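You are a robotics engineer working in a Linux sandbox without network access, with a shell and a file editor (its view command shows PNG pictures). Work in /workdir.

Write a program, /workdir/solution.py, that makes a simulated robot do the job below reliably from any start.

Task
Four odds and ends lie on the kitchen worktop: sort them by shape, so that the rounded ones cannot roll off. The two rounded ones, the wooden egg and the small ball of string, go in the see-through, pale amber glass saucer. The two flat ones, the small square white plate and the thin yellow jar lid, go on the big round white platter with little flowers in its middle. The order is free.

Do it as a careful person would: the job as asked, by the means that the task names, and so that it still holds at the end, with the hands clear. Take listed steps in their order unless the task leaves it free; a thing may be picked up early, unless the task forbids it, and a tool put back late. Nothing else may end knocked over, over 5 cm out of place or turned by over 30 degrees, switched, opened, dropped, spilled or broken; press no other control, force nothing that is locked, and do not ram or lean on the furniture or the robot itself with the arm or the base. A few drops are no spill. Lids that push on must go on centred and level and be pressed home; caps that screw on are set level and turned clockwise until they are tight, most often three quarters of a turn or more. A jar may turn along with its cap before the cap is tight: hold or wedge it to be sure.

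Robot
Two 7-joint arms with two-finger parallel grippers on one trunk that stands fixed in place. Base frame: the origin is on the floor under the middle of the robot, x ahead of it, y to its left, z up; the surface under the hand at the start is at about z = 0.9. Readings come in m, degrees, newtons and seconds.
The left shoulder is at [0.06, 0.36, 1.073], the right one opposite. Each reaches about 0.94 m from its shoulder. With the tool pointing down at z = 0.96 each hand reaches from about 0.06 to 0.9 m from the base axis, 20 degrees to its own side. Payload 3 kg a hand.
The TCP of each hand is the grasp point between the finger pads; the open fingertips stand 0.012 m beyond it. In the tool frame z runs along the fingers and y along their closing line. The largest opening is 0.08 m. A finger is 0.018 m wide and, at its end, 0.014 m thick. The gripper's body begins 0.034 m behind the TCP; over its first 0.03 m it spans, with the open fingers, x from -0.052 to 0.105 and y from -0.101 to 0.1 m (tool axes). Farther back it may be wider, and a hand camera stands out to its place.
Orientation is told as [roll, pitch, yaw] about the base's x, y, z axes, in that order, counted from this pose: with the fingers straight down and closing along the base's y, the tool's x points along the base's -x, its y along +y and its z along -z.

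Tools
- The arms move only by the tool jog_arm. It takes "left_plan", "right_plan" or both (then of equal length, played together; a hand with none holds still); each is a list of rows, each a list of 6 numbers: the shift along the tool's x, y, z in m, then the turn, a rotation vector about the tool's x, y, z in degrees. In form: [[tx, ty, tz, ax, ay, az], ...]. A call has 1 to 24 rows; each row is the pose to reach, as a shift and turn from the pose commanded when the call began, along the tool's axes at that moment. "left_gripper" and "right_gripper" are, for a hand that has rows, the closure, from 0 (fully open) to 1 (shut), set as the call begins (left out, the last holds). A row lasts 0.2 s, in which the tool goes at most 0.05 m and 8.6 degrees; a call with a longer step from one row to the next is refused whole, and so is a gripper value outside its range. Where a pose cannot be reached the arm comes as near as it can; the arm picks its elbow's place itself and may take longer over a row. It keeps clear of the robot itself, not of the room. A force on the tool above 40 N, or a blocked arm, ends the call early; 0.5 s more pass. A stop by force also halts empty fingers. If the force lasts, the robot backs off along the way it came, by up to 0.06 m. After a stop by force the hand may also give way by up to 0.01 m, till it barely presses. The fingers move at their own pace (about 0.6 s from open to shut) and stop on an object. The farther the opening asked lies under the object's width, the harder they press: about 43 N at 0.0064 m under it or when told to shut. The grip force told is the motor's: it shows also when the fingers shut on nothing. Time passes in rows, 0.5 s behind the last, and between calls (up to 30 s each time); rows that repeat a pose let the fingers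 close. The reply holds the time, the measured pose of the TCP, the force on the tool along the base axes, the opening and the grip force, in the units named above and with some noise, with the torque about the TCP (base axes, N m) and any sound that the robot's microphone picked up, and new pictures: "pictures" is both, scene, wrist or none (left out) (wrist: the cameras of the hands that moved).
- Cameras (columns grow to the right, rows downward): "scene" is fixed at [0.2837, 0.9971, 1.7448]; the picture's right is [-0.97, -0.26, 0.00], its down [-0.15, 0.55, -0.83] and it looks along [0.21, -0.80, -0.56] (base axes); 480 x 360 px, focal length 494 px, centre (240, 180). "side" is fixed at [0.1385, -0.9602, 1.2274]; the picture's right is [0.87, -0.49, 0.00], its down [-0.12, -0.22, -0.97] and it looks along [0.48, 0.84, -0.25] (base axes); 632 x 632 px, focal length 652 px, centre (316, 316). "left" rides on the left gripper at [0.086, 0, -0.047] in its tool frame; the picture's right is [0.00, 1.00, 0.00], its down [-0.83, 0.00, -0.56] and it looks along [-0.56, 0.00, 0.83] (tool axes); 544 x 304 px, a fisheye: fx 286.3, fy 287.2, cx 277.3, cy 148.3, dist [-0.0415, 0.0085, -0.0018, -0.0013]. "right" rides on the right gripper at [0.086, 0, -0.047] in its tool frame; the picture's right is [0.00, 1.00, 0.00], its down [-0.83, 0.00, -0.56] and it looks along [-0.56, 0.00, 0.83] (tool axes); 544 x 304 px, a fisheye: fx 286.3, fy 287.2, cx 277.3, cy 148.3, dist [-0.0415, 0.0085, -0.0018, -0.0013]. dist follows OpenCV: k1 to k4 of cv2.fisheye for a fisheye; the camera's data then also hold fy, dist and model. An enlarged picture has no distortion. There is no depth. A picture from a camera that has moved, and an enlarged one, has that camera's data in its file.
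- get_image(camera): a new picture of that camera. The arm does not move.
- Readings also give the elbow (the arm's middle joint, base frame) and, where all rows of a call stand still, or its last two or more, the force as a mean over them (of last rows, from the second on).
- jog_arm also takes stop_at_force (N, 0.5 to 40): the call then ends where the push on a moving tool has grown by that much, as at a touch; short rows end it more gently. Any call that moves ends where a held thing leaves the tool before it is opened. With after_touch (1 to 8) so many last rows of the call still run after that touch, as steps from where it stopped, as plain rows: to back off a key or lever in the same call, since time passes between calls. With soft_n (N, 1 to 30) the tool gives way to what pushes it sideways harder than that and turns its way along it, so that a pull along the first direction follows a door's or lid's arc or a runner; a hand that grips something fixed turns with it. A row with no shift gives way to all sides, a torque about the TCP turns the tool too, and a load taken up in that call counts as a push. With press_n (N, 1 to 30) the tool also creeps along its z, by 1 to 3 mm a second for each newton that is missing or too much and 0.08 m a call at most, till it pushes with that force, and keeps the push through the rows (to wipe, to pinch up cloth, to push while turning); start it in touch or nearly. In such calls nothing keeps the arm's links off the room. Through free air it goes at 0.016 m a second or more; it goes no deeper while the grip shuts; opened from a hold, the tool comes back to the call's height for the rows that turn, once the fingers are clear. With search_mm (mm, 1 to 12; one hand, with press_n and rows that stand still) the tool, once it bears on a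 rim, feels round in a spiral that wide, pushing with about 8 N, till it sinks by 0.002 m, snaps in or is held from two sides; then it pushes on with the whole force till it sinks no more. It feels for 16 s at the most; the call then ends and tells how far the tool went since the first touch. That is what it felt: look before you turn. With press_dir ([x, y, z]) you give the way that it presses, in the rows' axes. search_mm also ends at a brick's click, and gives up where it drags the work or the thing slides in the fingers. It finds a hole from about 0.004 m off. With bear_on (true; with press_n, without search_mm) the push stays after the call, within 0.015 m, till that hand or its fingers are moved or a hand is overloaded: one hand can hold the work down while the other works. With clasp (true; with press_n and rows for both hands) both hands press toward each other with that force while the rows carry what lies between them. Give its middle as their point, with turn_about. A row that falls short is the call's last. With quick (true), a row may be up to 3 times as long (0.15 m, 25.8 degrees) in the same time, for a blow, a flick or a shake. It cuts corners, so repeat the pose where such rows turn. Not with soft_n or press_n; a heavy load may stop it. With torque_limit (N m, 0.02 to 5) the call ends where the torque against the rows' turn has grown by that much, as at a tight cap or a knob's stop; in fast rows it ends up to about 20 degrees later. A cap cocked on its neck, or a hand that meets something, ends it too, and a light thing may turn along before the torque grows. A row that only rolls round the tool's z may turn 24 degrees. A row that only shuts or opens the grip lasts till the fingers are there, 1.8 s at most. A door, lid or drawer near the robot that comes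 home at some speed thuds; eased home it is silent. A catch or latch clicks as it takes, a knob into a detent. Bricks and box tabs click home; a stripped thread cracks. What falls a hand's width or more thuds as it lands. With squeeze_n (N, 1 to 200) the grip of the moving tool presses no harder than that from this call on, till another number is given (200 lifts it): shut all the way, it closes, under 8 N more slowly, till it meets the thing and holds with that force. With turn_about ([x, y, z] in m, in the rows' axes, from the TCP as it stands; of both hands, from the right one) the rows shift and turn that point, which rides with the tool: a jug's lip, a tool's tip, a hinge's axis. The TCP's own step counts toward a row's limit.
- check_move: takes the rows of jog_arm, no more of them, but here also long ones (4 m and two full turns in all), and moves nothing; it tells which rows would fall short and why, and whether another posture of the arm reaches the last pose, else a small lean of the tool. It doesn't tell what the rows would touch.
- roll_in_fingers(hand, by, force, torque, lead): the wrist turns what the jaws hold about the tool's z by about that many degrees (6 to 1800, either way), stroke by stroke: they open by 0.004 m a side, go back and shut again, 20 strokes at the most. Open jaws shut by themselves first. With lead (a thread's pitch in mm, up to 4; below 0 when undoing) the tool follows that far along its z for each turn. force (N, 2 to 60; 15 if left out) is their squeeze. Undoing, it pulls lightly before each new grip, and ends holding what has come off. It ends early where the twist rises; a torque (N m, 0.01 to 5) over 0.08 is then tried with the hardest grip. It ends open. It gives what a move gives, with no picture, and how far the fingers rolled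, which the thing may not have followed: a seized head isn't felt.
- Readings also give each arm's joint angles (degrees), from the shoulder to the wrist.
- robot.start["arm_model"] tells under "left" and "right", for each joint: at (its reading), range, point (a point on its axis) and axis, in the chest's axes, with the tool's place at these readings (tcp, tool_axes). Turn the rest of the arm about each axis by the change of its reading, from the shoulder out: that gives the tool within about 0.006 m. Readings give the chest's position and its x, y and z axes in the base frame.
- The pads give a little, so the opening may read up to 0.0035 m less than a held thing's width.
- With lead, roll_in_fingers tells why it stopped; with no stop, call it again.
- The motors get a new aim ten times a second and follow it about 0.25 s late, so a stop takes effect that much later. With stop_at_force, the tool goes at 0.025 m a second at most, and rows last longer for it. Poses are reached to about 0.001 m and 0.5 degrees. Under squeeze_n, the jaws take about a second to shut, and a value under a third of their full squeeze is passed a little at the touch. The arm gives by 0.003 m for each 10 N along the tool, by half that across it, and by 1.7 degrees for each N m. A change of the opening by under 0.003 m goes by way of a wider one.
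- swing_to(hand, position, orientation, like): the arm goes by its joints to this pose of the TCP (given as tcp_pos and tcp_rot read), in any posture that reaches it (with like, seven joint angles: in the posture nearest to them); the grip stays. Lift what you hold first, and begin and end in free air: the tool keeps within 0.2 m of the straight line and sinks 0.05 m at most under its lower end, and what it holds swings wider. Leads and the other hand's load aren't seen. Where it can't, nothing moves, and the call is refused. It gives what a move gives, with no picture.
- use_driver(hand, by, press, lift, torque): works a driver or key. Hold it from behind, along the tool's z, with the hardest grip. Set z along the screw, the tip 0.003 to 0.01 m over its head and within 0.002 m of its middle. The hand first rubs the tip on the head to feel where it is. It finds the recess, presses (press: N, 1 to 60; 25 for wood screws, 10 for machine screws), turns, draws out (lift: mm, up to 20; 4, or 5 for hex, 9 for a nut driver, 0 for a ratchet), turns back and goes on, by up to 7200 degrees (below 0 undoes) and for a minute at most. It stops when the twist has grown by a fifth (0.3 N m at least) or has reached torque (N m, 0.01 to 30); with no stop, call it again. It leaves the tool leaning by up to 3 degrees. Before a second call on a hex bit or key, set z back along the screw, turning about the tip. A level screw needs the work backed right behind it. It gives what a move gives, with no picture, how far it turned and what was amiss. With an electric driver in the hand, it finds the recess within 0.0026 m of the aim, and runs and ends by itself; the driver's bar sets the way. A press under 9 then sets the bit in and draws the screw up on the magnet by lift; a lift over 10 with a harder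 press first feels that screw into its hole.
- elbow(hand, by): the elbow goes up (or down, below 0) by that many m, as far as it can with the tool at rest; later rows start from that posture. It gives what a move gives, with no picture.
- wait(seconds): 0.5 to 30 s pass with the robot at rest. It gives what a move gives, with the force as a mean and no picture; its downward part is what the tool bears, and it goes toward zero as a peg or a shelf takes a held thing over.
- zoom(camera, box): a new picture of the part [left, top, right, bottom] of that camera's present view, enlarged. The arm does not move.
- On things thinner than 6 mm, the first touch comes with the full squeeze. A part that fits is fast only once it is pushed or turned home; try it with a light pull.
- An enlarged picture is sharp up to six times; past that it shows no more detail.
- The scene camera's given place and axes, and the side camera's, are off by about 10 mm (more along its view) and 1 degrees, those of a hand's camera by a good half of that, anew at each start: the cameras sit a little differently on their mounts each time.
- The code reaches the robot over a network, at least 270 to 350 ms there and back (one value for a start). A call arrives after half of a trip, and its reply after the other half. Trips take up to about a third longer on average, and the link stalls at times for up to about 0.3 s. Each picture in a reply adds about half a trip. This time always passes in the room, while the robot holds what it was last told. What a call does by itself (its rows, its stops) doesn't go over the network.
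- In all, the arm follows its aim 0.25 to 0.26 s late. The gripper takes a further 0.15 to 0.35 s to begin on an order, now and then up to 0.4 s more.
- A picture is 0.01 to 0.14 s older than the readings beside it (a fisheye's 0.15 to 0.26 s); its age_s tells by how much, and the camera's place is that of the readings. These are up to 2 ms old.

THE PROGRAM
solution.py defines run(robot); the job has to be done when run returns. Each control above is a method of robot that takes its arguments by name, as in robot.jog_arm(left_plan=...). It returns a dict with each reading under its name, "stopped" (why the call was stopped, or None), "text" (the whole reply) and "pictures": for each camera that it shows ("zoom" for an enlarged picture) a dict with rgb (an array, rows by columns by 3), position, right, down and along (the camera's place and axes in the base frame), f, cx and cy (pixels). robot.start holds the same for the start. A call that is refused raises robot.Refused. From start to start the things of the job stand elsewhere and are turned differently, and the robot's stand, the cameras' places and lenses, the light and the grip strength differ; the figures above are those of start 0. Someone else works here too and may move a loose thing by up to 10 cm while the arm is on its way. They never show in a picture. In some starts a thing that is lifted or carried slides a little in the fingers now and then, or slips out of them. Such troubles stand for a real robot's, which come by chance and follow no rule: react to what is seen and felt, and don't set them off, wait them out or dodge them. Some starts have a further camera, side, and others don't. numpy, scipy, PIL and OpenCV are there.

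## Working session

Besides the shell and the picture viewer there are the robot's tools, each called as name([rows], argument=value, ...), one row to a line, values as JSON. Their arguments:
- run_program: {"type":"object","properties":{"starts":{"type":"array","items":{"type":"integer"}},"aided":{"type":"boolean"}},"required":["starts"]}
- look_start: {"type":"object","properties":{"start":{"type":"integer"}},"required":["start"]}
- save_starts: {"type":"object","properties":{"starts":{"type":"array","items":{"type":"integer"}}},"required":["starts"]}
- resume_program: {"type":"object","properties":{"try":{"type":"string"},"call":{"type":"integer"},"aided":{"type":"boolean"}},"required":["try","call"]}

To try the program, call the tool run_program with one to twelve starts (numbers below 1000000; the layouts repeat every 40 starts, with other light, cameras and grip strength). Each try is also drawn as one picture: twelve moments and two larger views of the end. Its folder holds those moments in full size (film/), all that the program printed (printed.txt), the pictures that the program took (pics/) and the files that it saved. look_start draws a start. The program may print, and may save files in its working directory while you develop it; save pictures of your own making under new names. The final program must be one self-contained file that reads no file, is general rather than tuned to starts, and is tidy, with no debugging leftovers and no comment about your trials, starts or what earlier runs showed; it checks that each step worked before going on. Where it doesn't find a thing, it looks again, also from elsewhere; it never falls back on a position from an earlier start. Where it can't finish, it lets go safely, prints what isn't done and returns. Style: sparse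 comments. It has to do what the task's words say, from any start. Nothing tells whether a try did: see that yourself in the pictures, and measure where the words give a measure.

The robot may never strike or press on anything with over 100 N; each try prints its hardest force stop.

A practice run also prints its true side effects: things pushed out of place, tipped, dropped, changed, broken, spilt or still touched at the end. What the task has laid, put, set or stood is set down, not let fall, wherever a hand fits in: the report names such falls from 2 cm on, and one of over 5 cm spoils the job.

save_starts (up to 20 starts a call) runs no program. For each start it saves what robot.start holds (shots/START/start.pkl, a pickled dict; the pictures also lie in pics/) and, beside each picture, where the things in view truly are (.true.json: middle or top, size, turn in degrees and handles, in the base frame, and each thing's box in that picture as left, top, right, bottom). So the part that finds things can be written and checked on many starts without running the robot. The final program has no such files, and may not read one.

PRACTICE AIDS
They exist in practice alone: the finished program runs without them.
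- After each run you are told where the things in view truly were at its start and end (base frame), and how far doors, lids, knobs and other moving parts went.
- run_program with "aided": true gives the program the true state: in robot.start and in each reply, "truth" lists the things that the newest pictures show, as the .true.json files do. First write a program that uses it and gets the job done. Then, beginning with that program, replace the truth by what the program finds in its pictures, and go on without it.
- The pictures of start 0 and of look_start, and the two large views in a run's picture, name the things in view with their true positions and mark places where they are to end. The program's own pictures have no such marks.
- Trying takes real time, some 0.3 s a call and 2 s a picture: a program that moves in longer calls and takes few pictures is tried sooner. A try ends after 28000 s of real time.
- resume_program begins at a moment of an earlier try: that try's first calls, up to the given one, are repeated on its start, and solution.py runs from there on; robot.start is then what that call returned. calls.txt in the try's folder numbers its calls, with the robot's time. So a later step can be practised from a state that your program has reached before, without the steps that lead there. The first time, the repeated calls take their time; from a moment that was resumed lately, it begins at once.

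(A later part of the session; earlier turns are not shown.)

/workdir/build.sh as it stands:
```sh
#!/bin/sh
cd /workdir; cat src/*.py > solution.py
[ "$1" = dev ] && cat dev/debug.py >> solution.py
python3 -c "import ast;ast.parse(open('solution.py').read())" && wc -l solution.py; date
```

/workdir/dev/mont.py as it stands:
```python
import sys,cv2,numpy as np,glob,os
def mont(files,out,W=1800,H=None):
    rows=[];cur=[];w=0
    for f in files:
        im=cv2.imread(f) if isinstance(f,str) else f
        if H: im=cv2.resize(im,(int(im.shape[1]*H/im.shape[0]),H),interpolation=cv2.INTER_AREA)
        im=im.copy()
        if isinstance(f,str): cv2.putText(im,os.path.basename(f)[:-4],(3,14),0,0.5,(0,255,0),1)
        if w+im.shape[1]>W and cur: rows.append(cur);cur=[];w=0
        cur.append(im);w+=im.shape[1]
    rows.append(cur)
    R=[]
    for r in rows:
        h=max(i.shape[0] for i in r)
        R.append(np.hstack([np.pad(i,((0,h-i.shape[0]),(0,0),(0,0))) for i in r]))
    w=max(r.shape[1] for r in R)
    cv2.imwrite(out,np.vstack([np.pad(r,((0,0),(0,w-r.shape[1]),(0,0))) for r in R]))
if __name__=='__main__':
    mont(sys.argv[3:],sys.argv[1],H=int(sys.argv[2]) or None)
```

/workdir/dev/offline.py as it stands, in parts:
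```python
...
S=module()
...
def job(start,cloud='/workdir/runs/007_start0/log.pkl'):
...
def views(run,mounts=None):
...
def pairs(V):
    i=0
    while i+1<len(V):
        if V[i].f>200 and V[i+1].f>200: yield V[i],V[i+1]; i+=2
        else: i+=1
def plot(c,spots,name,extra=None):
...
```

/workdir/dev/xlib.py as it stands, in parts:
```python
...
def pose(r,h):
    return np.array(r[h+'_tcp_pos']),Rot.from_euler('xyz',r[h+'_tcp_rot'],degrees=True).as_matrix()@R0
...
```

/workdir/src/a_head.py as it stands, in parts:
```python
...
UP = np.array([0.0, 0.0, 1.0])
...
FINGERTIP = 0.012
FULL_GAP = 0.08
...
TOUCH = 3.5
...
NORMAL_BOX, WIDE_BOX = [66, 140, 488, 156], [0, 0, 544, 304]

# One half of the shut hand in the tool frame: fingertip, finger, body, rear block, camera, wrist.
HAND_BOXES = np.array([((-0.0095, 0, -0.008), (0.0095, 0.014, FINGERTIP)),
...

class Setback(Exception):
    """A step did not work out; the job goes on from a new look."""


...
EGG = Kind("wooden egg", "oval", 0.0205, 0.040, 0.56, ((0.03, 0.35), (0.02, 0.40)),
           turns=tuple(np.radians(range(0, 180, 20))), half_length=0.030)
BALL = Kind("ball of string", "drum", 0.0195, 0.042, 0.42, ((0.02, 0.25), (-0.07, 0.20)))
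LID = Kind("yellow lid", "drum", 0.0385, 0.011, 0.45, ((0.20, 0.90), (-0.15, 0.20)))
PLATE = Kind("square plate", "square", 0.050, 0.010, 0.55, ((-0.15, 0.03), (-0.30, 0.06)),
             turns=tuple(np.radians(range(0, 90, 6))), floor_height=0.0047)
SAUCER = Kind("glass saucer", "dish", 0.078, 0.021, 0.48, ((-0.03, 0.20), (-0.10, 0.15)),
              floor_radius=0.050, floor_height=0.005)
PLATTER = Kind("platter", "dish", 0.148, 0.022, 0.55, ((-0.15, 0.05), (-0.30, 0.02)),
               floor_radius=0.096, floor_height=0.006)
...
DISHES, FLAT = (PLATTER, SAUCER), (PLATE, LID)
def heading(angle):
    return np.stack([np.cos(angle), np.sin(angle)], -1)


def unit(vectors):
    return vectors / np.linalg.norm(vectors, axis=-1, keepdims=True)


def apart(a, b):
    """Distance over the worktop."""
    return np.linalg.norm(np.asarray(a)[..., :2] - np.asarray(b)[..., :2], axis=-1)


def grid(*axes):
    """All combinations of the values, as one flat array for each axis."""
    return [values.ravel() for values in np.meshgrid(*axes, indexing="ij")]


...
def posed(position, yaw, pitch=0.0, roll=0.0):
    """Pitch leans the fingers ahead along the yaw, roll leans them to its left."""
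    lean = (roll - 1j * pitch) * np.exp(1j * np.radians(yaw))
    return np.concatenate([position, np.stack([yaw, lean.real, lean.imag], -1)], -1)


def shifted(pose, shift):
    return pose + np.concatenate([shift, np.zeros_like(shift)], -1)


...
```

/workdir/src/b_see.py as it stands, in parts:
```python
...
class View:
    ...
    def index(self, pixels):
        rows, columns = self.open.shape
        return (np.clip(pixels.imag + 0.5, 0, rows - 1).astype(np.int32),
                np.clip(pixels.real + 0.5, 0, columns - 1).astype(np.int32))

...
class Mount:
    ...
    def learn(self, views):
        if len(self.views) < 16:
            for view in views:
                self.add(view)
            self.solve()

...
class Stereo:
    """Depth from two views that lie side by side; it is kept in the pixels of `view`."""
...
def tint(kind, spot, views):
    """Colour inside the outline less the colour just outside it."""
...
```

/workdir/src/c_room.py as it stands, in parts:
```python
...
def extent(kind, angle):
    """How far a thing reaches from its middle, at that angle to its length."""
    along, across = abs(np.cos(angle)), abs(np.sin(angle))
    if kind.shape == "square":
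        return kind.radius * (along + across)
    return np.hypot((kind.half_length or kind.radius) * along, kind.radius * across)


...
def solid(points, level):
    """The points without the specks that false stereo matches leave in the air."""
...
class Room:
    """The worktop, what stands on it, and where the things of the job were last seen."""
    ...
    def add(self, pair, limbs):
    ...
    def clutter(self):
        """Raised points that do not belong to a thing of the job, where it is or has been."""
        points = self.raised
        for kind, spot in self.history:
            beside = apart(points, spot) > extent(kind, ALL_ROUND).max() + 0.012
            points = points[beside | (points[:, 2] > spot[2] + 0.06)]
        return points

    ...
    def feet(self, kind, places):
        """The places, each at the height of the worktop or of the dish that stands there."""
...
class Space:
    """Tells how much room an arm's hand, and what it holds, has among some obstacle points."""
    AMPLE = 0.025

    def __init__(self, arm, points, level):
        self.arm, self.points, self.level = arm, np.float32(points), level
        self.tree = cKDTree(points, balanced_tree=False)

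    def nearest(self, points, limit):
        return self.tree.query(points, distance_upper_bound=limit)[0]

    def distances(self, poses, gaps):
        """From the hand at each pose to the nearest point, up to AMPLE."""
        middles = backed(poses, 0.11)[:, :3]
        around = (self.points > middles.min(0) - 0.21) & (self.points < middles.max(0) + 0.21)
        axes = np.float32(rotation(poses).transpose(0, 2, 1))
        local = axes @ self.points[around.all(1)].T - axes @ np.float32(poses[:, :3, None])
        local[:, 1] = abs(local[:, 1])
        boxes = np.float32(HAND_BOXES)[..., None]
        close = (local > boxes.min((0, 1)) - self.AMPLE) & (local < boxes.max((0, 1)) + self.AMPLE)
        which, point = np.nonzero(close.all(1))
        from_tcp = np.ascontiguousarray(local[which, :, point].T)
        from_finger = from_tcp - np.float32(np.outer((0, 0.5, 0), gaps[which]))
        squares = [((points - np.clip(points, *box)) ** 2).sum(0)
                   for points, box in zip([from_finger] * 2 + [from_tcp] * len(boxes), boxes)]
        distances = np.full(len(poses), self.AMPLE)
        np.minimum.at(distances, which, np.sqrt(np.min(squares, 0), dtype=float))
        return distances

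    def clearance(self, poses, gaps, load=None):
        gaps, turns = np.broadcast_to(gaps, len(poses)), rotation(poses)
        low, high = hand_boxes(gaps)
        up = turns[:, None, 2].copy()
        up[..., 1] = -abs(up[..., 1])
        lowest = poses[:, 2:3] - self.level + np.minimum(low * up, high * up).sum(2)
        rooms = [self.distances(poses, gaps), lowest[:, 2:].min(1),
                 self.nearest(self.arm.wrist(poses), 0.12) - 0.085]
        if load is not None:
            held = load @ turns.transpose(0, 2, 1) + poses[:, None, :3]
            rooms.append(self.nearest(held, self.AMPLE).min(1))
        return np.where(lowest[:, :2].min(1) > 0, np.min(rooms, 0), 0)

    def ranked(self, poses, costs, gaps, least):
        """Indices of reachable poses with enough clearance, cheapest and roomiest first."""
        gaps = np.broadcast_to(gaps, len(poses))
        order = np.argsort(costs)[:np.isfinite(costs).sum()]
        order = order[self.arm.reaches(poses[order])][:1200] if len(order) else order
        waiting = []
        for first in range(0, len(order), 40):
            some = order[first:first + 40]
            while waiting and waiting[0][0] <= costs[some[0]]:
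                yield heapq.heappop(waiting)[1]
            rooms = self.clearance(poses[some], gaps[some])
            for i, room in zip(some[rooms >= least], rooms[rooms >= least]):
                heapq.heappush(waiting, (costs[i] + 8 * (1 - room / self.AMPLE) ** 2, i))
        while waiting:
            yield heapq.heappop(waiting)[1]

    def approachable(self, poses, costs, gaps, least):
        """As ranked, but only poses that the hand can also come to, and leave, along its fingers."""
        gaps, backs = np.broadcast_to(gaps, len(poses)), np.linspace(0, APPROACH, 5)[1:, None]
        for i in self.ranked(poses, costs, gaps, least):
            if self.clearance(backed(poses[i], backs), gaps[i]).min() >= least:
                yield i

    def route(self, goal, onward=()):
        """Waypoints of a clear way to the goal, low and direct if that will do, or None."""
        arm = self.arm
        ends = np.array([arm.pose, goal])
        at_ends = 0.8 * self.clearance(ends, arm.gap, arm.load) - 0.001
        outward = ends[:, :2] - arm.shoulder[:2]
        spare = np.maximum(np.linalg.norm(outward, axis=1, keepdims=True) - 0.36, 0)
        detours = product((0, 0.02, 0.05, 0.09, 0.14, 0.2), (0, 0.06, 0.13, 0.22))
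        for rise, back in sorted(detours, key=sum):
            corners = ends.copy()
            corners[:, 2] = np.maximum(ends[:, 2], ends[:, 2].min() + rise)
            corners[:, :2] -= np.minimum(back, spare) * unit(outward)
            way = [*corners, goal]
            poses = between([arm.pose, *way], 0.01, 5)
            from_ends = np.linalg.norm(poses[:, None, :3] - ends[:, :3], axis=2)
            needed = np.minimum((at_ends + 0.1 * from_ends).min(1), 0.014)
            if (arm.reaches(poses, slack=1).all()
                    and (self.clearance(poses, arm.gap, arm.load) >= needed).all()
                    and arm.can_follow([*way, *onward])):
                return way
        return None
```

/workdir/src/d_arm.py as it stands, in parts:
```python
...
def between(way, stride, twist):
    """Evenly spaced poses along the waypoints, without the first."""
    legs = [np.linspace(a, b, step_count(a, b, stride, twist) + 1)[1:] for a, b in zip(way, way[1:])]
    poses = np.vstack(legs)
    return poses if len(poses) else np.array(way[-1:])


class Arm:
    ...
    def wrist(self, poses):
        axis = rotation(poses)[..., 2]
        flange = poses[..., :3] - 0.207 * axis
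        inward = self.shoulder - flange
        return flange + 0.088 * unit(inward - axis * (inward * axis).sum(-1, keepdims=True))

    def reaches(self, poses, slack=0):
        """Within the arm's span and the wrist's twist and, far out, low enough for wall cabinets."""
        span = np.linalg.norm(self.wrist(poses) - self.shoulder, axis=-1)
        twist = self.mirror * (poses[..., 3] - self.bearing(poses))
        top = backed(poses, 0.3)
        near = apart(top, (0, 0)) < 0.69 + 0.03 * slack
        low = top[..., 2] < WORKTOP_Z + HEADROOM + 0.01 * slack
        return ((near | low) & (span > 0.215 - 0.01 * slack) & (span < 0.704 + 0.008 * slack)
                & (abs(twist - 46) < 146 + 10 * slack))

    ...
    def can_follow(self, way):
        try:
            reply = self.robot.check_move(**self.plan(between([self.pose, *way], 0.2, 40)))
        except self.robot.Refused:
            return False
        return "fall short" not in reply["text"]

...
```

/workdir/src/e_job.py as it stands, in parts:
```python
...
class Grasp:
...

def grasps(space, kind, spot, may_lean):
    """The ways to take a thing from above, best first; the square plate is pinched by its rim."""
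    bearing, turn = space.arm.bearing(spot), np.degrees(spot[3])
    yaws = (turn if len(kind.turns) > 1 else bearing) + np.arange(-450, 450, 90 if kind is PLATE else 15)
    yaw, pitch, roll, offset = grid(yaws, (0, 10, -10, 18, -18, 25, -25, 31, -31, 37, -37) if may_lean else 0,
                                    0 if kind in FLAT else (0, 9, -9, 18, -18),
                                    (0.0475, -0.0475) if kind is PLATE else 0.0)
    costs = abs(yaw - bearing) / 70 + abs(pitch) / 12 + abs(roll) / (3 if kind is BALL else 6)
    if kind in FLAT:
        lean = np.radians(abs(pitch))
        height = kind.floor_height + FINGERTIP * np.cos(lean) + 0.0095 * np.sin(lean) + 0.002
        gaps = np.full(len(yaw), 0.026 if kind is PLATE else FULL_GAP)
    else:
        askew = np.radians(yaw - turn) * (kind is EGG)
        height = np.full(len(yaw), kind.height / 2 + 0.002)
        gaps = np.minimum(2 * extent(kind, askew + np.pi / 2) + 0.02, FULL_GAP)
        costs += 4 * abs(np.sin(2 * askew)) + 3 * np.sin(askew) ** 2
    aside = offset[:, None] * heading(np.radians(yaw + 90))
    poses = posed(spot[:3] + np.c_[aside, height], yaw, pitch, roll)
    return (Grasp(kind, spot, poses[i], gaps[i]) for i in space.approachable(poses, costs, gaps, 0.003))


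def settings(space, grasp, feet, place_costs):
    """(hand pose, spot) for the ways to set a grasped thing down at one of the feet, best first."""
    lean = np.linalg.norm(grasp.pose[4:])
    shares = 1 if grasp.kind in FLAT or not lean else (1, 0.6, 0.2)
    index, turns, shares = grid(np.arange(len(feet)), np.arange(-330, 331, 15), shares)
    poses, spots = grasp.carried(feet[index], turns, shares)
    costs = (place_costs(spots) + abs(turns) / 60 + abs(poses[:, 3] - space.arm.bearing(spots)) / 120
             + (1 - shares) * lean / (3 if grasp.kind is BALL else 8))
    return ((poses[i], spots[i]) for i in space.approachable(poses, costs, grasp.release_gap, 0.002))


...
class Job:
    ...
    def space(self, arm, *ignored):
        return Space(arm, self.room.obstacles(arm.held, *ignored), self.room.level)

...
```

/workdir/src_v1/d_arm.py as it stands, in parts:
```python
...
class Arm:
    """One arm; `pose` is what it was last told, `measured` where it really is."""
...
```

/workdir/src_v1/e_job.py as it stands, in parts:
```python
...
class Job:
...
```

```bash
cd /workdir && cat > /tmp/e.py <<'EOF'
import sys; sys.path.insert(0,'/workdir/dev')
from offline import *
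ims=[]
for s in (10,32):
    J,T=job(s); J.room.raised=S.solid(J.room.raised,0.9)
    spot=J.room.spots[S.BALL]; print(s,spot,[S.apart(spot,a.shoulder).round(3) for a in J.arms])
    J.room.spots.pop(S.EGG)
    c=J.room.clutter(); c=c[S.apart(c,spot)<0.25]
    img=np.full((600,600,3),255,np.uint8); c=c[np.argsort(c[:,2])]
    cols=cv2.applyColorMap(np.uint8(np.clip((c[:,2:]-0.9)/0.15*255,0,255)),cv2.COLORMAP_JET)[:,0].tolist()
    px=lambda p:(int(300-(p[1]-spot[1])*1500),int(300-(p[0]-spot[0])*1500))
    for p,col in zip(c,cols): cv2.circle(img,px(p),2,col,-1)
    cv2.circle(img,px(spot),30,(0,0,0),1); ims.append(img)
    for arm in J.arms:
        sp=J.space(arm,S.BALL)
        yaw,pitch,roll,h=S.grid(np.arange(-270,270,7.5),np.arange(-60,61,6),np.arange(-30,31,6),[0.023,0.03])
        P=S.posed(spot[:3]+np.c_[0*h,0*h,h],yaw,pitch,roll); ok=np.flatnonzero(arm.reaches(P))
        if not len(ok): continue
        cl=np.concatenate([sp.clearance(P[ok[i:i+40]],0.056) for i in range(0,len(ok),40)])
        for i in np.argsort(-cl)[:6]: print(arm.side,yaw[ok[i]],pitch[ok[i]],roll[ok[i]],h[ok[i]],round(cl[i],4))
cv2.imwrite('/workdir/view/hard.png',np.hstack(ims))
EOF
python3 /tmp/e.py; python3 dev/mont.py view/h2.png 420 shots/10/pics/*scene.png shots/32/pics/*scene.png
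```

```text
10 [ 0.922      -0.142       0.9        -1.46607657] [np.float64(0.997), np.float64(0.889)]
right -22.5 30 18 0.03 0.0068
right -15.0 30 18 0.03 0.0041
right -30.0 30 18 0.03 0.0036
right -7.5 30 18 0.03 0.0016
right 157.5 -54 -24 0.023 0.0
right 150.0 -36 -12 0.023 0.0
32 [ 0.923      -0.155       0.9        -1.67551608] [np.float64(1.005), np.float64(0.887)]
right 67.5 30 -18 0.03 0.0148
right 60.0 30 -18 0.03 0.0093
right 52.5 36 -12 0.03 0.0054
right 60.0 36 -12 0.03 0.0054
right 60.0 36 -18 0.03 0.0033
right 67.5 36 -18 0.03 0.0033
```

View /workdir/view/hard.png

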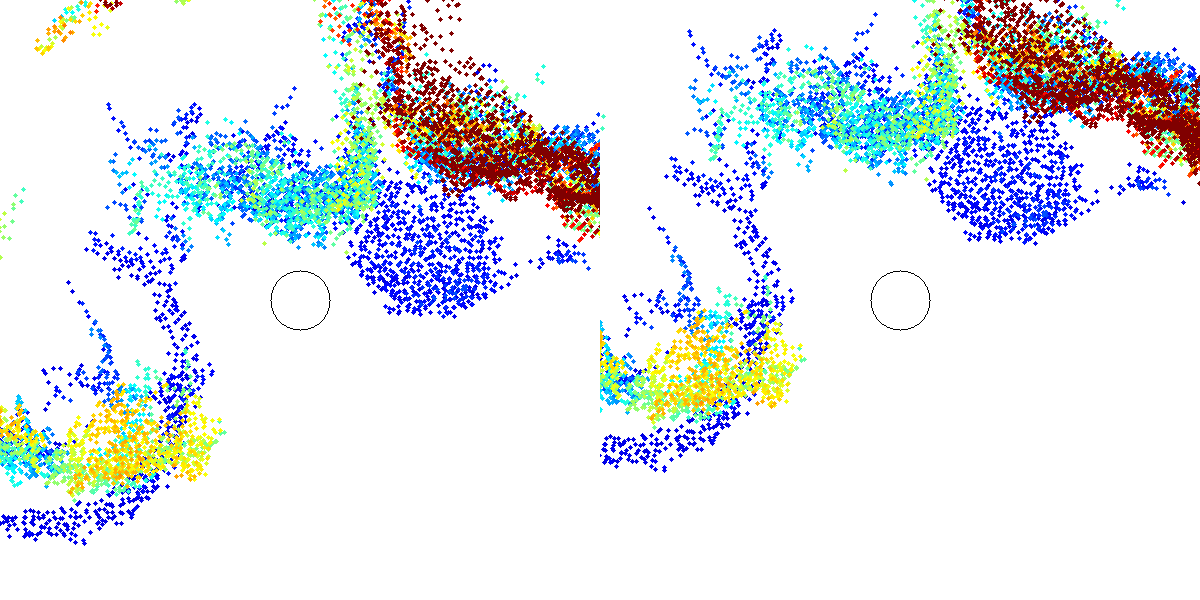

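```bash
cd /workdir && python3 - <<'EOF'
p='/workdir/src/c_room.py'; s=open(p).read()
s=s.replace("    AMPLE = 0.025\n","    AMPLE, ROUNDING = 0.025, 0.005\n")
s=s.replace('"""From the hand at each pose to the nearest point, up to AMPLE."""','"""From the hand at each pose to the nearest point: up to AMPLE, below 0 if it is inside."""')
s=s.replace('''        squares = [((points - np.clip(points, *box)) ** 2).sum(0)
                   for points, box in zip([from_finger] * 2 + [from_tcp] * len(boxes), boxes)]
        distances = np.full(len(poses), self.AMPLE)
        np.minimum.at(distances, which, np.sqrt(np.min(squares, 0), dtype=float))
''','''        squares = [((points - np.clip(points, low + self.ROUNDING, high - self.ROUNDING)) ** 2).sum(0)
                   for points, (low, high) in zip([from_finger] * 2 + [from_tcp] * len(boxes), boxes)]
        distances = np.full(len(poses), self.AMPLE)
        np.minimum.at(distances, which, np.sqrt(np.min(squares, 0), dtype=float) - self.ROUNDING)
''')
s=s.replace("np.min(rooms, 0), 0)","np.min(rooms, 0), -self.ROUNDING)")
s=s.replace("[:1200] if len","[:4000] if len")
old=s[s.index('    def route(self, goal'):]
new='''    def ways(self, goal):
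        """Waypoints to the goal: straight, then drawn back, round the side or higher up."""
        ends = np.array([self.arm.pose, goal])
        outward = ends[:, :2] - self.arm.shoulder[:2]
        spare = np.maximum(np.linalg.norm(outward, axis=1, keepdims=True) - 0.36, 0)
        across = np.cross(UP, ends[1, :3] - ends[0, :3]) / (apart(*ends) + 0.01)
        asides = (0, 0.05, -0.05, 0.1, -0.1) if self.arm.held else (0,)
        detours = product((0, 0.02, 0.05, 0.09, 0.14, 0.2), (0, 0.05, 0.11, 0.2), asides)
        for rise, back, aside in sorted(detours, key=lambda d: 4 * d[0] + d[1] + abs(d[2])):
            corners = ends.copy()
            corners[:, 2] = np.maximum(ends[:, 2], ends[:, 2].min() + rise)
            corners[:, :2] -= np.minimum(back, spare) * unit(outward)
            bend = [shifted(corners.mean(0), aside * across)] if aside else []
            yield [corners[0], *bend, corners[1], goal]

    def route(self, goal, onward=()):
        """The first clear way to the goal, or None; it may be as tight as its ends only near them."""
        arm = self.arm
        ends = np.array([arm.pose, goal])
        at_ends = self.clearance(ends, arm.gap, arm.load) - 0.002

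        def clear(way):
            poses = between([arm.pose, *way], 0.01, 5)
            from_ends = np.linalg.norm(poses[:, None, :3] - ends[:, :3], axis=2)
            needed = np.minimum((at_ends + 0.1 * from_ends).min(1), 0.014)
            return (arm.reaches(poses, slack=1).all()
                    and (self.clearance(poses, arm.gap, arm.load) >= needed).all())

        ways = islice(filter(clear, self.ways(goal)), 4)
        return next((way for way in ways if arm.can_follow([*way, *onward])), None)

'''
s=s.replace(old,new); open(p,'w').write(s)
p='/workdir/src/a_head.py'; s=open(p).read()
old=s[s.index('# One half of the shut'):s.index('class Setback')]
new='''# The shut hand in the tool frame, mirrored in y: fingertip, finger, body, rear block, camera, wrist.
HAND_BOXES = np.array([((-0.0095, 0.0, -0.015), (0.0095, 0.014, FINGERTIP)),
                       ((-0.0095, 0.0, -0.040), (0.0095, 0.026, -0.008)),
                       ((-0.026, -0.101, -0.110), (0.026, 0.101, -0.034)),
                       ((-0.052, -0.101, -0.110), (0.033, 0.101, -0.045)),
                       ((0.020, -0.016, -0.100), (0.103, 0.016, -0.049)),
                       ((-0.080, -0.080, -0.150), (0.050, 0.080, -0.100)),
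                       ((-0.050, -0.050, -0.290), (0.050, 0.050, -0.140))])


'''
s=s.replace(old,new); open(p,'w').write(s)
p='/workdir/src/e_job.py'; s=open(p).read()
old=s[s.index('def grasps(space'):s.index('def settings(space')]
new='''def grasps(space, kind, spot, may_lean):
    """The ways to take a thing from above, best first; the square plate is pinched by its rim."""
    bearing, turn = space.arm.bearing(spot), np.degrees(spot[3])
    step = {PLATE: 90, LID: 15}.get(kind, 7.5)
    yaws = (turn if len(kind.turns) > 1 else bearing) + np.arange(-450, 450, step)
    pitches = np.arange(-48, 49, 6) if may_lean else 0
    rolls, lifts = (0, 0.002) if kind in FLAT else (np.arange(-24, 25, 8), (0.002, 0.008))
    yaw, pitch, roll, height, offset = grid(yaws[abs(yaws - bearing) < 210], pitches, rolls, lifts,
                                            (0.0475, -0.0475) if kind is PLATE else 0.0)
    costs = abs(yaw - bearing) / 70 + abs(pitch) / 12 + abs(roll) / 4 + 400 * height
    if kind in FLAT:
        lean = np.radians(abs(pitch))
        height += kind.floor_height + FINGERTIP * np.cos(lean) + 0.0095 * np.sin(lean)
        gaps = np.full(len(yaw), 0.026 if kind is PLATE else FULL_GAP)
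    else:
        askew = np.radians(yaw - turn) * (kind is EGG)
        height += kind.height / 2
        gaps = np.minimum(2 * extent(kind, askew + np.pi / 2) + 0.02, FULL_GAP)
        costs += 4 * abs(np.sin(2 * askew)) + 3 * np.sin(askew) ** 2
    aside = offset[:, None] * heading(np.radians(yaw + 90))
    poses = posed(spot[:3] + np.c_[aside, height], yaw, pitch, roll)
    return (Grasp(kind, spot, poses[i], gaps[i]) for i in space.approachable(poses, costs, gaps, -0.002))


'''
s=s.replace(old,new)
s=s.replace("grasp.release_gap, 0.002)","grasp.release_gap, 0.001)")
open(p,'w').write(s)
p='/workdir/src/d_arm.py'; s=open(p).read()
s=s.replace("(abs(twist - 46) < 146 + 10 * slack)","(abs(twist - 46) < 154 + 6 * slack)")
open(p,'w').write(s)
EOF
python3 dev/t_plan.py 0 1 2 6 8 10 11 16 22 32 35
```

```text
0 squ:r y0 l0 c25/25 | yel:l* y-7 l0 c25/25 | yel:r y44 l0 c25/16 | woo:r y86 l0 c25/6 | bal:r y-12 l30 c1/9 7.5s
1 squ:l y-45 l0 c25/25 | yel:l y47 l0 c25/15 | woo:l y-44 l0 c25/10 | bal:l y-2 l0 c23/7 up50 4.4s
2 squ:r y15 l0 c25/25 | yel:l* y-7 l0 c25/25 | yel:r y44 l0 c25/16 | woo:r y45 l0 c25/10 | bal:r y-19 l24 c10/7 6.6s
6 squ:r y90 l0 c25/25 | yel:r y44 l0 c25/16 | woo:r y-27 l0 c15/9 | bal:r y-37 l24 c8/8 5.1s
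8 squ:r y90 l0 c25/25 | yel:l* y-49 l0 c25/25 | yel:r y44 l0 c25/16 | woo:r y66 l8 c19/7 | bal:r y-36 l24 c14/9 7.3s
10 squ:r y0 l0 c25/25 | yel:l* y-7 l0 c25/25 | yel:r y44 l0 c25/16 | woo:r y95 l0 c25/9 | bal:r y-23 l34 c6/14 up20 7.8s
11 squ:r y90 l0 c25/25 | yel:l* y-18 l0 c25/25 | yel:r y38 l0 c25/13 | woo:r y191 l36 c8/6 | bal:r y30 l30 c12/10 7.6s
16 squ:r y90 l0 c25/25 | yel:l* y-9 l0 c25/25 | yel:r y44 l0 c25/16 | woo:r y71 l0 c25/9 | bal:r y-20 l24 c4/7 7.1s
22 squ:r y0 l0 c25/25 | yel:r y22 l0 c25/16 | woo:r y194 l30 c9/9 up20 | bal:r y11 l0 c25/7 6.2s
32 squ:r y4 l0 c25/25 | yel:l* y-5 l0 c25/25 | yel:r y23 l0 c25/13 | woo:r y-30 l0 c19/10 | bal:r y208 l48 c4/9 6.9s
35 squ:r y90 l0 c25/25 | yel:l* y-7 l0 c25/25 | yel:r y38 l0 c25/13 | woo:r y188 l30 c16/11 | bal:r y9 l18 c25/7 7.5s
```

```bash
cd /workdir && python3 - <<'EOF'
p='/workdir/src/c_room.py'; s=open(p).read()
s=s.replace('''                heapq.heappush(waiting, (costs[i] + 8 * (1 - room / self.AMPLE) ** 2, i))''','''                tightness = 8 * (1 - room / self.AMPLE) ** 2 + 600 * max(0.0, 0.006 - room)
                heapq.heappush(waiting, (costs[i] + tightness, i))''')
open(p,'w').write(s)
EOF
cat > dev/debug.py <<'EOF'

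# ---- development wrapper
import pickle as _pk, time as _time, traceback as _tb
_LOG=[]; _TXT=[]; _STATES=[]
def _say(*a):
    _TXT.append(' '.join(str(x) for x in a))
_r=lambda a,n=3:np.round(np.asarray(a,float),n).tolist()
_JOB=[None]; _SPY=[None]
def _truth(kind):
    N={EGG:'darning egg',BALL:'small ball of kitchen string',LID:'spare jar lid',PLATE:'pulp tray',SAUCER:'amber glass saucer',PLATTER:'floral cake platter'}
    return _TRUE.get(N[kind])
_TRUE={}
class _Spy:
    def __init__(s,robot): s._r=robot; s.start=robot.start; s.Refused=robot.Refused; s.n=0; s.t=0; s._see(robot.start)
    def _see(s,r):
        for t in r.get('truth',[]) or []: _TRUE[t['name']]=t
    def __getattr__(s,name):
        f=getattr(s._r,name)
        def g(**k):
            s.n+=1
            try: r=f(**k)
            except s.Refused as e: _say('REFUSED',name,str(e)[:200]); raise
            s._see(r); s.t=r.get('t',s.t)
            if name=='check_move' and 'short' in r['text']: _say('  check:',r['text'][:170])
            if name=='jog_arm':
                h='left' if 'left_plan' in k else 'right'
                o={a[-7:]:round(b,2) for a,b in k.items() if 'plan' not in a and a!='squeeze_n'}
                extra=[l for l in r['text'].split('\n') if not l.startswith(('left_','right_','chest','t:','left joints','right joints','stopped in','stops so far'))]
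                st=(r['stopped'] or '')
                if 'as much as was asked' in st: st=st[11:17]+' TOUCH'
                _say(f"   #{s.n} t{s.t} {h[0]} n{len(k[h+'_plan'])}",r[h+'_tcp_pos'],r[h+'_tcp_rot'],'gap',r[h+'_finger_gap'],r[h+'_grasp_force'],'F',r[h+'_contact_force'],o or '',st[:200])
                if extra: _say('  EXTRA',s.n,extra)
            return r
        return g
_view0=Arm.view
def _view(self,box=NORMAL_BOX):
    v=_view0(self,box); v.id=len(_LOG)
    _LOG.append(dict(png=cv2.imencode('.png',v.rgb)[1],f=v.f,middle=v.middle,axes=v.given_axes,origin=v.given_origin,open=np.packbits(v.open),hand=self.side,call=self.robot.n,truth=dict(_TRUE),shift=self.mount.shift,turn=self.mount.turn))
    return v
Arm.view=_view
_DET=[]
_detect0=detect
def detect(kind,feet,views,count=6):
    t=_time.process_time(); found=_detect0(kind,feet,views,count); T=_truth(kind)
    uniq=[]
    for v,s in found:
        if all(apart(s,u)>0.01 for _,u in uniq): uniq.append((v,s))
    _DET.append(dict(kind=kind.name,views=[v.id for v in views],centre=feet.mean(0),radius=apart(feet,feet.mean(0)).max(),found=uniq,truth=T,level=_JOB[0].room.level,spots={k.name:s for k,s in _JOB[0].room.spots.items()},mounts=[(v.mount.shift,v.mount.turn) for v in views]))
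    e='' if T is None or not uniq else f"err {_r((uniq[0][1][:2]-T['centre'][:2])*1000,0)}"
    _say(f"  detect {kind.name.split()[-1]} v{[v.id for v in views]}",' | '.join(f"{v:.2f} {_r(s[:2])}" for v,s in uniq[:2]),'tint',_r(tint(kind,uniq[0][1],views)[1:],2) if uniq else '',e,f'{_time.process_time()-t:.1f}s')
    return found
def _state(tag):
    j=_JOB[0]
    _STATES.append(dict(tag=tag,call=_SPY[0].n,raised=np.float32(j.room.raised),level=j.room.level,history=[(k.name,s) for k,s in j.room.history],poses=[a.pose for a in j.arms],gaps=[a.gap for a in j.arms]))
def _wrap(cls,name,fmt):
    f=getattr(cls,name)
    def g(self,*a,**k):
        _say(name,f'@{_SPY[0].n} t{_SPY[0].t}',fmt(self,*a,**k))
        try: return f(self,*a,**k)
        except Setback as e:
            if not getattr(e,'said',0):
                _say('SETBACK',e); e.said=1
                if len(_STATES)<8: _state(str(e))
            raise
    setattr(cls,name,g)
_wrap(Job,'transfer',lambda s,k:k.name+f' level {s.room.level:.4f} '+' '.join(f"{a.side[0]}{_r(a.mount.shift*1000,1)}" for a in s.arms))
_wrap(Job,'inspect',lambda s,k:k.name)
_wrap(Job,'pick',lambda s,a,g:f"{a.side} {g.kind.name} {_r(g.pose[:3])} {_r(g.pose[3:],0)} gap {g.gap:.3f} clear {s.space(a,g.kind).clearance(g.pose[None],g.gap)[0]:.3f}")
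_wrap(Job,'set_down',lambda s,a,g,p,sp:f"{_r(p[:3])} {_r(p[3:],0)} spot {_r(sp)} clear {s.space(a).clearance(p[None],g.release_gap)[0]:.3f}")
_wrap(Job,'let_go',lambda s,*a:'')
_init0=Job.__init__
def _init(self,robot): _init0(self,robot); _JOB[0]=self
Job.__init__=_init
_run0=run
def run(robot):
    spy=_SPY[0]=_Spy(robot); t=_time.process_time()
    try: _run0(spy)
    except Exception: _say(_tb.format_exc()); print(_tb.format_exc()[-700:])
    j=_JOB[0]
    _say('END cpu',round(_time.process_time()-t),'views',len(_LOG),'calls',spy.n,'t',spy.t)
    open('trace.txt','w').write('\n'.join(_TXT)+'\n')
    _pk.dump(dict(views=_LOG,det=_DET,states=_STATES,raised=np.float32(j.room.raised),clutter=np.float32(j.room.clutter()),level=j.room.level,mounts={a.side:(a.mount.shift,a.mount.turn) for a in j.arms}),open('log.pkl','wb'))
EOF
cat > /tmp/f.py <<'EOF'
import sys; sys.path.insert(0,'/workdir/dev')
from offline import *
L,V,M=views('007_start0')
room=S.Room()
for a,b in list(pairs(V))[:18]:
    t0=time.process_time(); a.mount.learn([a,b])
    t3=time.process_time(); st=S.Stereo(a,b)
    t4=time.process_time(); room.add(st,np.array([[0,0,5.]]))
    t5=time.process_time()
    print(a.id,a.hand,len(a.mount.pairs),np.round(np.diff([t0,t3,t4,t5]),2),(a.mount.shift*1000).round(1),S.Rotation.from_matrix(a.mount.turn).as_rotvec(degrees=True).round(2),len(room.raised),round(room.level,4))
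plot(room.raised,{},'/workdir/view/cl32.png')
EOF
python3 /tmp/f.py; ./build.sh dev
```

```text
0 left 118 [0.87 0.69 0.04] [-0. -0. -0.] [ 0.   -0.77 -0.58] 4366 0.9034
2 right 111 [0.66 0.46 0.04] [-0.  0. -0.] [-0.    0.24 -0.64] 9342 0.9033
4 left 611 [0.99 0.83 0.04] [-3.1 -0.2 -7.3] [ 0.25 -0.91 -0.12] 13108 0.908
6 left 1540 [1.01 0.55 0.04] [-6.1 -5.  -0.3] [ 0.36 -1.   -0.05] 14928 0.8996
8 right 389 [0.82 0.39 0.05] [ 0.1 -1.4 -1.2] [ 0.17  0.28 -0.61] 17964 0.8993
10 right 1354 [0.81 0.56 0.09] [-0.7 -2.  -0.5] [-0.17  0.17 -0.39] 20450 0.8994
12 right 2424 [1.04 0.47 0.09] [-1.3 -1.2 -0.9] [-0.19  0.2  -0.38] 23380 0.8995
14 right 3827 [1.55 0.6  0.09] [-0.9 -1.3 -1.2] [-0.17  0.18 -0.4 ] 24579 0.8996
17 right 5130 [1.28 0.64 0.09] [-0.8 -1.1 -1.5] [-0.13  0.18 -0.41] 24872 0.8997
19 right 6604 [1.69 0.68 0.12] [ 0.1 -0.7 -1.6] [-0.12  0.17 -0.45] 25196 0.8997
21 right 7948 [1.88 0.68 0.13] [ 0.1 -0.7 -1.6] [-0.12  0.17 -0.46] 25386 0.8997
25 right 7948 [0.   0.5  0.11] [ 0.1 -0.7 -1.6] [-0.12  0.17 -0.46] 25821 0.8997
27 right 7948 [0.   0.64 0.13] [ 0.1 -0.7 -1.6] [-0.12  0.17 -0.46] 26081 0.8997
29 left 2707 [1.37 0.6  0.13] [-6.2 -4.3 -1.5] [ 0.24 -0.96 -0.01] 26247 0.9006
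32 left 4078 [1.72 0.61 0.14] [-6.2 -4.6 -1.2] [ 0.24 -0.95 -0.03] 26754 0.9003
35 left 4979 [1.75 0.6  0.11] [-5.6 -3.8 -2. ] [ 0.29 -0.98 -0.01] 26333 0.9009
37 right 7948 [0.   0.39 0.11] [ 0.1 -0.7 -1.6] [-0.12  0.17 -0.46] 26467 0.9009
39 right 7948 [0.   0.5  0.19] [ 0.1 -0.7 -1.6] [-0.12  0.17 -0.46] 26476 0.9009
1314 solution.py
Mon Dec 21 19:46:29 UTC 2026
```

View /workdir/view/cl32.png

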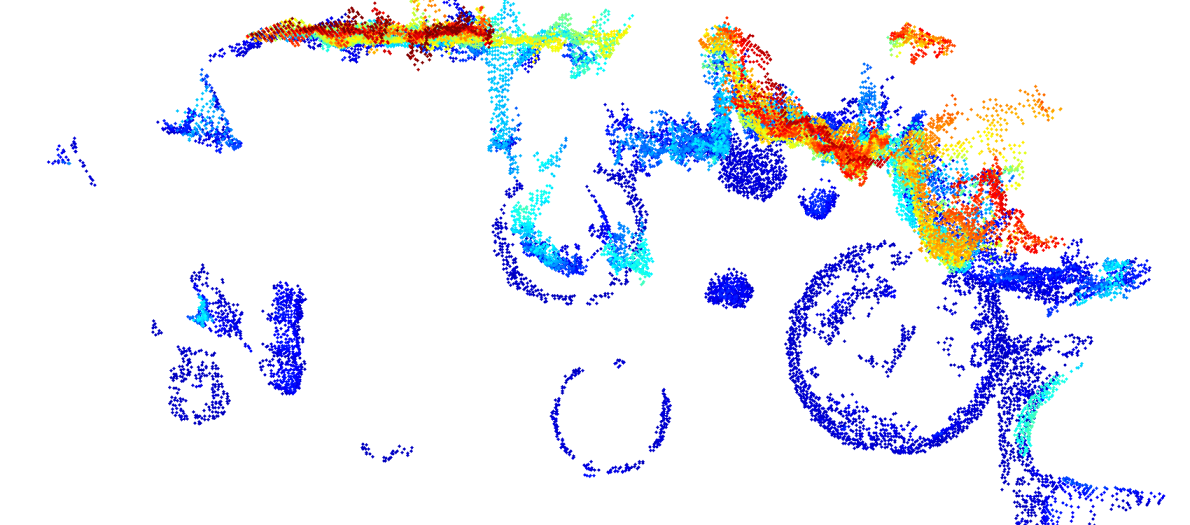

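run_program(starts=[1,2,10], aided=true)

```text
start 1: the program ran to its end; ended at 722 s after 377 calls; force stops 0; side effects: darning egg tipped; amber dish was pushed out of place; picture: runs/008_start1/film.png
truly, at the start (base frame, m): darning egg middle [0.45, 0.336, 0.92], turned 136.0 degrees; amber glass saucer middle [0.382, 0.467, 0.911], turned -52.0 degrees; small ball of kitchen string middle [0.711, 0.428, 0.921], turned -96.0 degrees; pulp tray middle [0.573, 0.276, 0.905], turned -135.0 degrees; floral cake platter middle [0.8, 0.195, 0.911], turned -135.0 degrees; spare jar lid middle [0.315, 0.638, 0.905], turned -170.0 degrees; murex shell middle [0.596, 0.618, 0.963], turned -73.0 degrees; washing machine programme dial middle [0.35, 0.413, 0.772], turned to -0.0 degrees (shut 0.0, open 210.0); washing machine temperature dial middle [0.283, 0.48, 0.774], turned to -0.0 degrees (shut 0.0, open 210.0); wicker table mat middle [0.59, 0.64, 0.904], turned -135.0 degrees; dishwasher start button middle [0.451, 0.318, 0.755], slid to -0.0 (shut 0.0, open 0.004); dishwasher load dial middle [0.487, 0.276, 0.768], turned to 0.0 degrees (shut 0.0, open 90.0); washing machine spin dial middle [0.23, 0.533, 0.774], turned to -0.0 degrees (shut 0.0, open 90.0)
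truly, at the end (base frame, m): darning egg middle [0.336, 0.6, 0.928], turned 83.0 degrees; amber glass saucer middle [0.378, 0.586, 0.911], turned -20.0 degrees; small ball of kitchen string middle [0.393, 0.608, 0.926], turned -109.0 degrees; pulp tray middle [0.798, 0.159, 0.911], turned -90.0 degrees; floral cake platter middle [0.8, 0.195, 0.911], turned -135.0 degrees; spare jar lid middle [0.798, 0.254, 0.911], turned -125.0 degrees; murex shell middle [0.596, 0.618, 0.963], turned -73.0 degrees; washing machine programme dial middle [0.35, 0.413, 0.772], turned to -0.0 degrees (shut 0.0, open 210.0); washing machine temperature dial middle [0.283, 0.48, 0.774], turned to -0.0 degrees (shut 0.0, open 210.0); right tilt-out flap middle [0.25, -0.546, 0.787], turned to -0.0 degrees (shut 0.0, open 40.0); dishwasher start button middle [0.451, 0.318, 0.755], slid to -0.0 (shut 0.0, open 0.004); wicker table mat middle [0.59, 0.64, 0.904], turned -135.0 degrees; dishwasher load dial middle [0.487, 0.276, 0.768], turned to 0.0 degrees (shut 0.0, open 90.0); washing machine spin dial middle [0.23, 0.533, 0.774], turned to -0.0 degrees (shut 0.0, open 90.0)
truly, parts that move: washing machine programme dial turns from 0 (shut) to 210 (open) degrees: -0 at the start, -0 to -0 on the way, -0 at the end; washing machine temperature dial turns from 0 (shut) to 210 (open) degrees: -0 at the start, -0 to -0 on the way, -0 at the end; dishwasher start button slides from 0 (shut) to 4 (open) mm: -0 at the start, -0 to -0 on the way, -0 at the end; dishwasher load dial turns from 0 (shut) to 90 (open) degrees: 0 at the start, 0 to 0 on the way, 0 at the end; washing machine spin dial turns from 0 (shut) to 90 (open) degrees: -0 at the start, -0 to -0 on the way, -0 at the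 end; washing machine start button slides from 0 (shut) to 4 (open) mm: -0 at the start, -0 to -0 on the way, -0 at the end; right tilt-out flap turns from 0 (shut) to 40 (open) degrees: -0 at the start, -0 to -0 on the way, -0 at the end; left tilt-out flap turns from 0 (shut) to 40 (open) degrees: -0 at the start, -0 to -0 on the way, -0 at the end
Setback: the wooden egg is no longer where it was.
Setback: the wooden egg is no longer where it was.
Setback: the ball of string is no longer where it was.
Setback: the wooden egg is not seen in its place.
Setback: something is in the way under the wooden egg.
Setback: the wooden egg is nowhere to be seen.
Setback: the wooden egg is no longer where it was.
Done: the square plate lies in its place, the platter.
Done: the yellow lid lies in its place, the platter.
Done: the wooden egg lies in its place, the glass saucer.
Done: the ball of string lies in its place, the glass saucer.

start 2: the program ran to its end; ended at 362 s after 175 calls; force stops 0; side effects: none; picture: runs/008_start2/film.png
truly, at the start (base frame, m): darning egg middle [0.778, -0.207, 0.92], turned 45.0 degrees; amber glass saucer middle [0.626, -0.01, 0.911], turned -103.0 degrees; small ball of kitchen string middle [0.895, -0.313, 0.921], turned -69.0 degrees; pulp tray middle [0.639, -0.204, 0.905], turned 105.0 degrees; floral cake platter middle [0.703, -0.428, 0.911], turned -180.0 degrees; spare jar lid middle [0.682, 0.282, 0.905], turned -1.0 degrees; cheese cube middle [0.66, 0.44, 0.919], turned 162.0 degrees; murex shell middle [0.858, 0.016, 0.963], turned -118.0 degrees; cheese cube middle [0.71, 0.44, 0.919], turned -171.0 degrees; small cheese board middle [0.71, 0.44, 0.904], turned -90.0 degrees; washing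 machine temperature dial middle [0.539, 0.139, 0.774], turned to -0.0 degrees (shut 0.0, open 210.0); washing machine spin dial middle [0.539, 0.214, 0.774], turned to -0.0 degrees (shut 0.0, open 90.0); cheese cube middle [0.76, 0.44, 0.919], turned 171.0 degrees; wicker table mat middle [0.87, 0.035, 0.904], turned -180.0 degrees; washing machine start button middle [0.544, 0.294, 0.772], slid to -0.0 (shut 0.0, open 0.004); washing machine programme dial middle [0.539, 0.044, 0.772], turned to -0.0 degrees (shut 0.0, open 210.0)
truly, at the end (base frame, m): darning egg middle [0.652, -0.021, 0.925], turned 45.0 degrees; amber glass saucer middle [0.626, -0.01, 0.911], turned -103.0 degrees; small ball of kitchen string middle [0.601, -0.009, 0.926], turned -55.0 degrees; pulp tray middle [0.706, -0.477, 0.913], turned 90.0 degrees; floral cake platter middle [0.703, -0.428, 0.911], turned 180.0 degrees; spare jar lid middle [0.702, -0.388, 0.911], turned 29.0 degrees; cheese cube middle [0.66, 0.44, 0.919], turned 162.0 degrees; upturned steel saucepan middle [0.52, -0.663, 0.962], turned 156.0 degrees; cheese saucer middle [0.64, 0.57, 0.907], turned -90.0 degrees; dishwasher programme dial middle [0.539, -0.429, 0.782], turned to 0.0 degrees (shut 0.0, open 210.0); cheese grater crank middle [0.737, 0.555, 1.042], turned to -0.1 degrees (shut 0.0, open 360.0); left tilt-out flap middle [0.266, -0.563, 0.787], turned to -0.0 degrees (shut 0.0, open 40.0); cheese cube middle [0.71, 0.44, 0.919], turned -171.0 degrees; small cheese board middle [0.71, 0.44, 0.904], turned -90.0 degrees
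truly, parts that move: washing machine temperature dial turns from 0 (shut) to 210 (open) degrees: -0 at the start, -0 to -0 on the way, -0 at the end; washing machine spin dial turns from 0 (shut) to 90 (open) degrees: -0 at the start, -0 to -0 on the way, -0 at the end; washing machine start button slides from 0 (shut) to 4 (open) mm: -0 at the start, -0 to -0 on the way, -0 at the end; washing machine programme dial turns from 0 (shut) to 210 (open) degrees: -0 at the start, -0 to -0 on the way, -0 at the end; cheese grater crank turns from 0 (shut) to 360 (open) degrees: -0.1 at the start, -0.1 to -0.1 on the way, -0.1 at the end; dishwasher programme dial turns from 0 (shut) to 210 (open) degrees: 0 at the start, 0 to 0 on the way, 0 at the end; left tilt-out flap turns from 0 (shut) to 40 (open) degrees: -0 at the start, -0 to -0 on the way, -0 at the end; dishwasher load dial turns from 0 (shut) to 90 (open) degrees: 0 at the start, 0 to 0 on the way, 0 at the end
Done: the square plate lies in its place, the platter.
Done: the yellow lid lies in its place, the platter.
Done: the wooden egg lies in its place, the glass saucer.
Done: the ball of string lies in its place, the glass saucer.

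start 10: the program ran to its end; ended at 12 s after 8 calls; force stops 0; side effects: none; picture: runs/008_start10/film.png
truly, at the start (base frame, m): darning egg middle [0.757, -0.226, 0.92], turned 95.0 degrees; amber glass saucer middle [0.66, -0.02, 0.911], turned -176.0 degrees; small ball of kitchen string middle [0.922, -0.142, 0.921], turned -84.0 degrees; pulp tray middle [0.6, -0.21, 0.905], turned 180.0 degrees; floral cake platter middle [0.703, -0.428, 0.911], turned 180.0 degrees; spare jar lid middle [0.571, 0.293, 0.905], turned 44.0 degrees; cheese cube middle [0.66, 0.44, 0.919], turned 162.0 degrees; cheese cube middle [0.71, 0.44, 0.919], turned -171.0 degrees; small cheese board middle [0.71, 0.44, 0.904], turned -90.0 degrees; cheese cube middle [0.76, 0.44, 0.919], turned 171.0 degrees; murex shell middle [0.858, 0.015, 0.963], turned -118.0 degrees; honey dipper middle [0.868, -0.555, 1.087], turned -140.0 degrees; cheese grater crank middle [0.737, 0.555, 1.042], turned to -0.1 degrees (shut 0.0, open 360.0); wicker table mat middle [0.87, 0.035, 0.904], turned 180.0 degrees; dishwasher programme dial middle [0.539, -0.429, 0.782], turned to 0.0 degrees (shut 0.0, open 210.0); upturned steel saucepan middle [0.519, -0.663, 0.962], turned 156.0 degrees
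truly, at the end (base frame, m): darning egg middle [0.757, -0.226, 0.92], turned 95.0 degrees; amber glass saucer middle [0.66, -0.02, 0.911], turned -176.0 degrees; small ball of kitchen string middle [0.922, -0.142, 0.921], turned -84.0 degrees; pulp tray middle [0.6, -0.21, 0.905], turned 180.0 degrees; floral cake platter middle [0.703, -0.428, 0.911], turned 180.0 degrees; spare jar lid middle [0.571, 0.293, 0.905], turned 44.0 degrees; honey dipper middle [0.868, -0.555, 1.087], turned -140.0 degrees; upturned steel saucepan middle [0.519, -0.663, 0.962], turned 156.0 degrees; pottery dove middle [0.9, -0.62, 1.118], turned -138.0 degrees; dishwasher programme dial middle [0.539, -0.429, 0.782], turned to 0.0 degrees (shut 0.0, open 210.0); old serving plate middle [0.925, -0.62, 1.079], turned 152.0 degrees; black roasting dish middle [0.925, -0.62, 1.059], turned 152.0 degrees; grey olive dish middle [0.925, -0.62, 1.051], turned 180.0 degrees; cheese cube middle [0.66, 0.44, 0.919], turned 162.0 degrees; kitchen roll middle [0.998, -0.366, 1.082], turned 180.0 degrees; orange enamel gratin dish middle [0.925, -0.62, 1.013], turned 152.0 degrees
truly, parts that move: cheese grater crank turns from 0 (shut) to 360 (open) degrees: -0.1 at the start, -0.1 to -0.1 on the way, -0.1 at the end; dishwasher programme dial turns from 0 (shut) to 210 (open) degrees: 0 at the start, 0 to 0 on the way, 0 at the end
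Stopped: the right arm has no clear way back.
Stopped: the right arm has no clear way back.
NOT done: the square plate is not seen in its place, the platter.
NOT done: the yellow lid is not seen in its place, the platter.
NOT done: the wooden egg is not seen in its place, the glass saucer.
NOT done: the ball of string is not seen in its place, the glass saucer.
```

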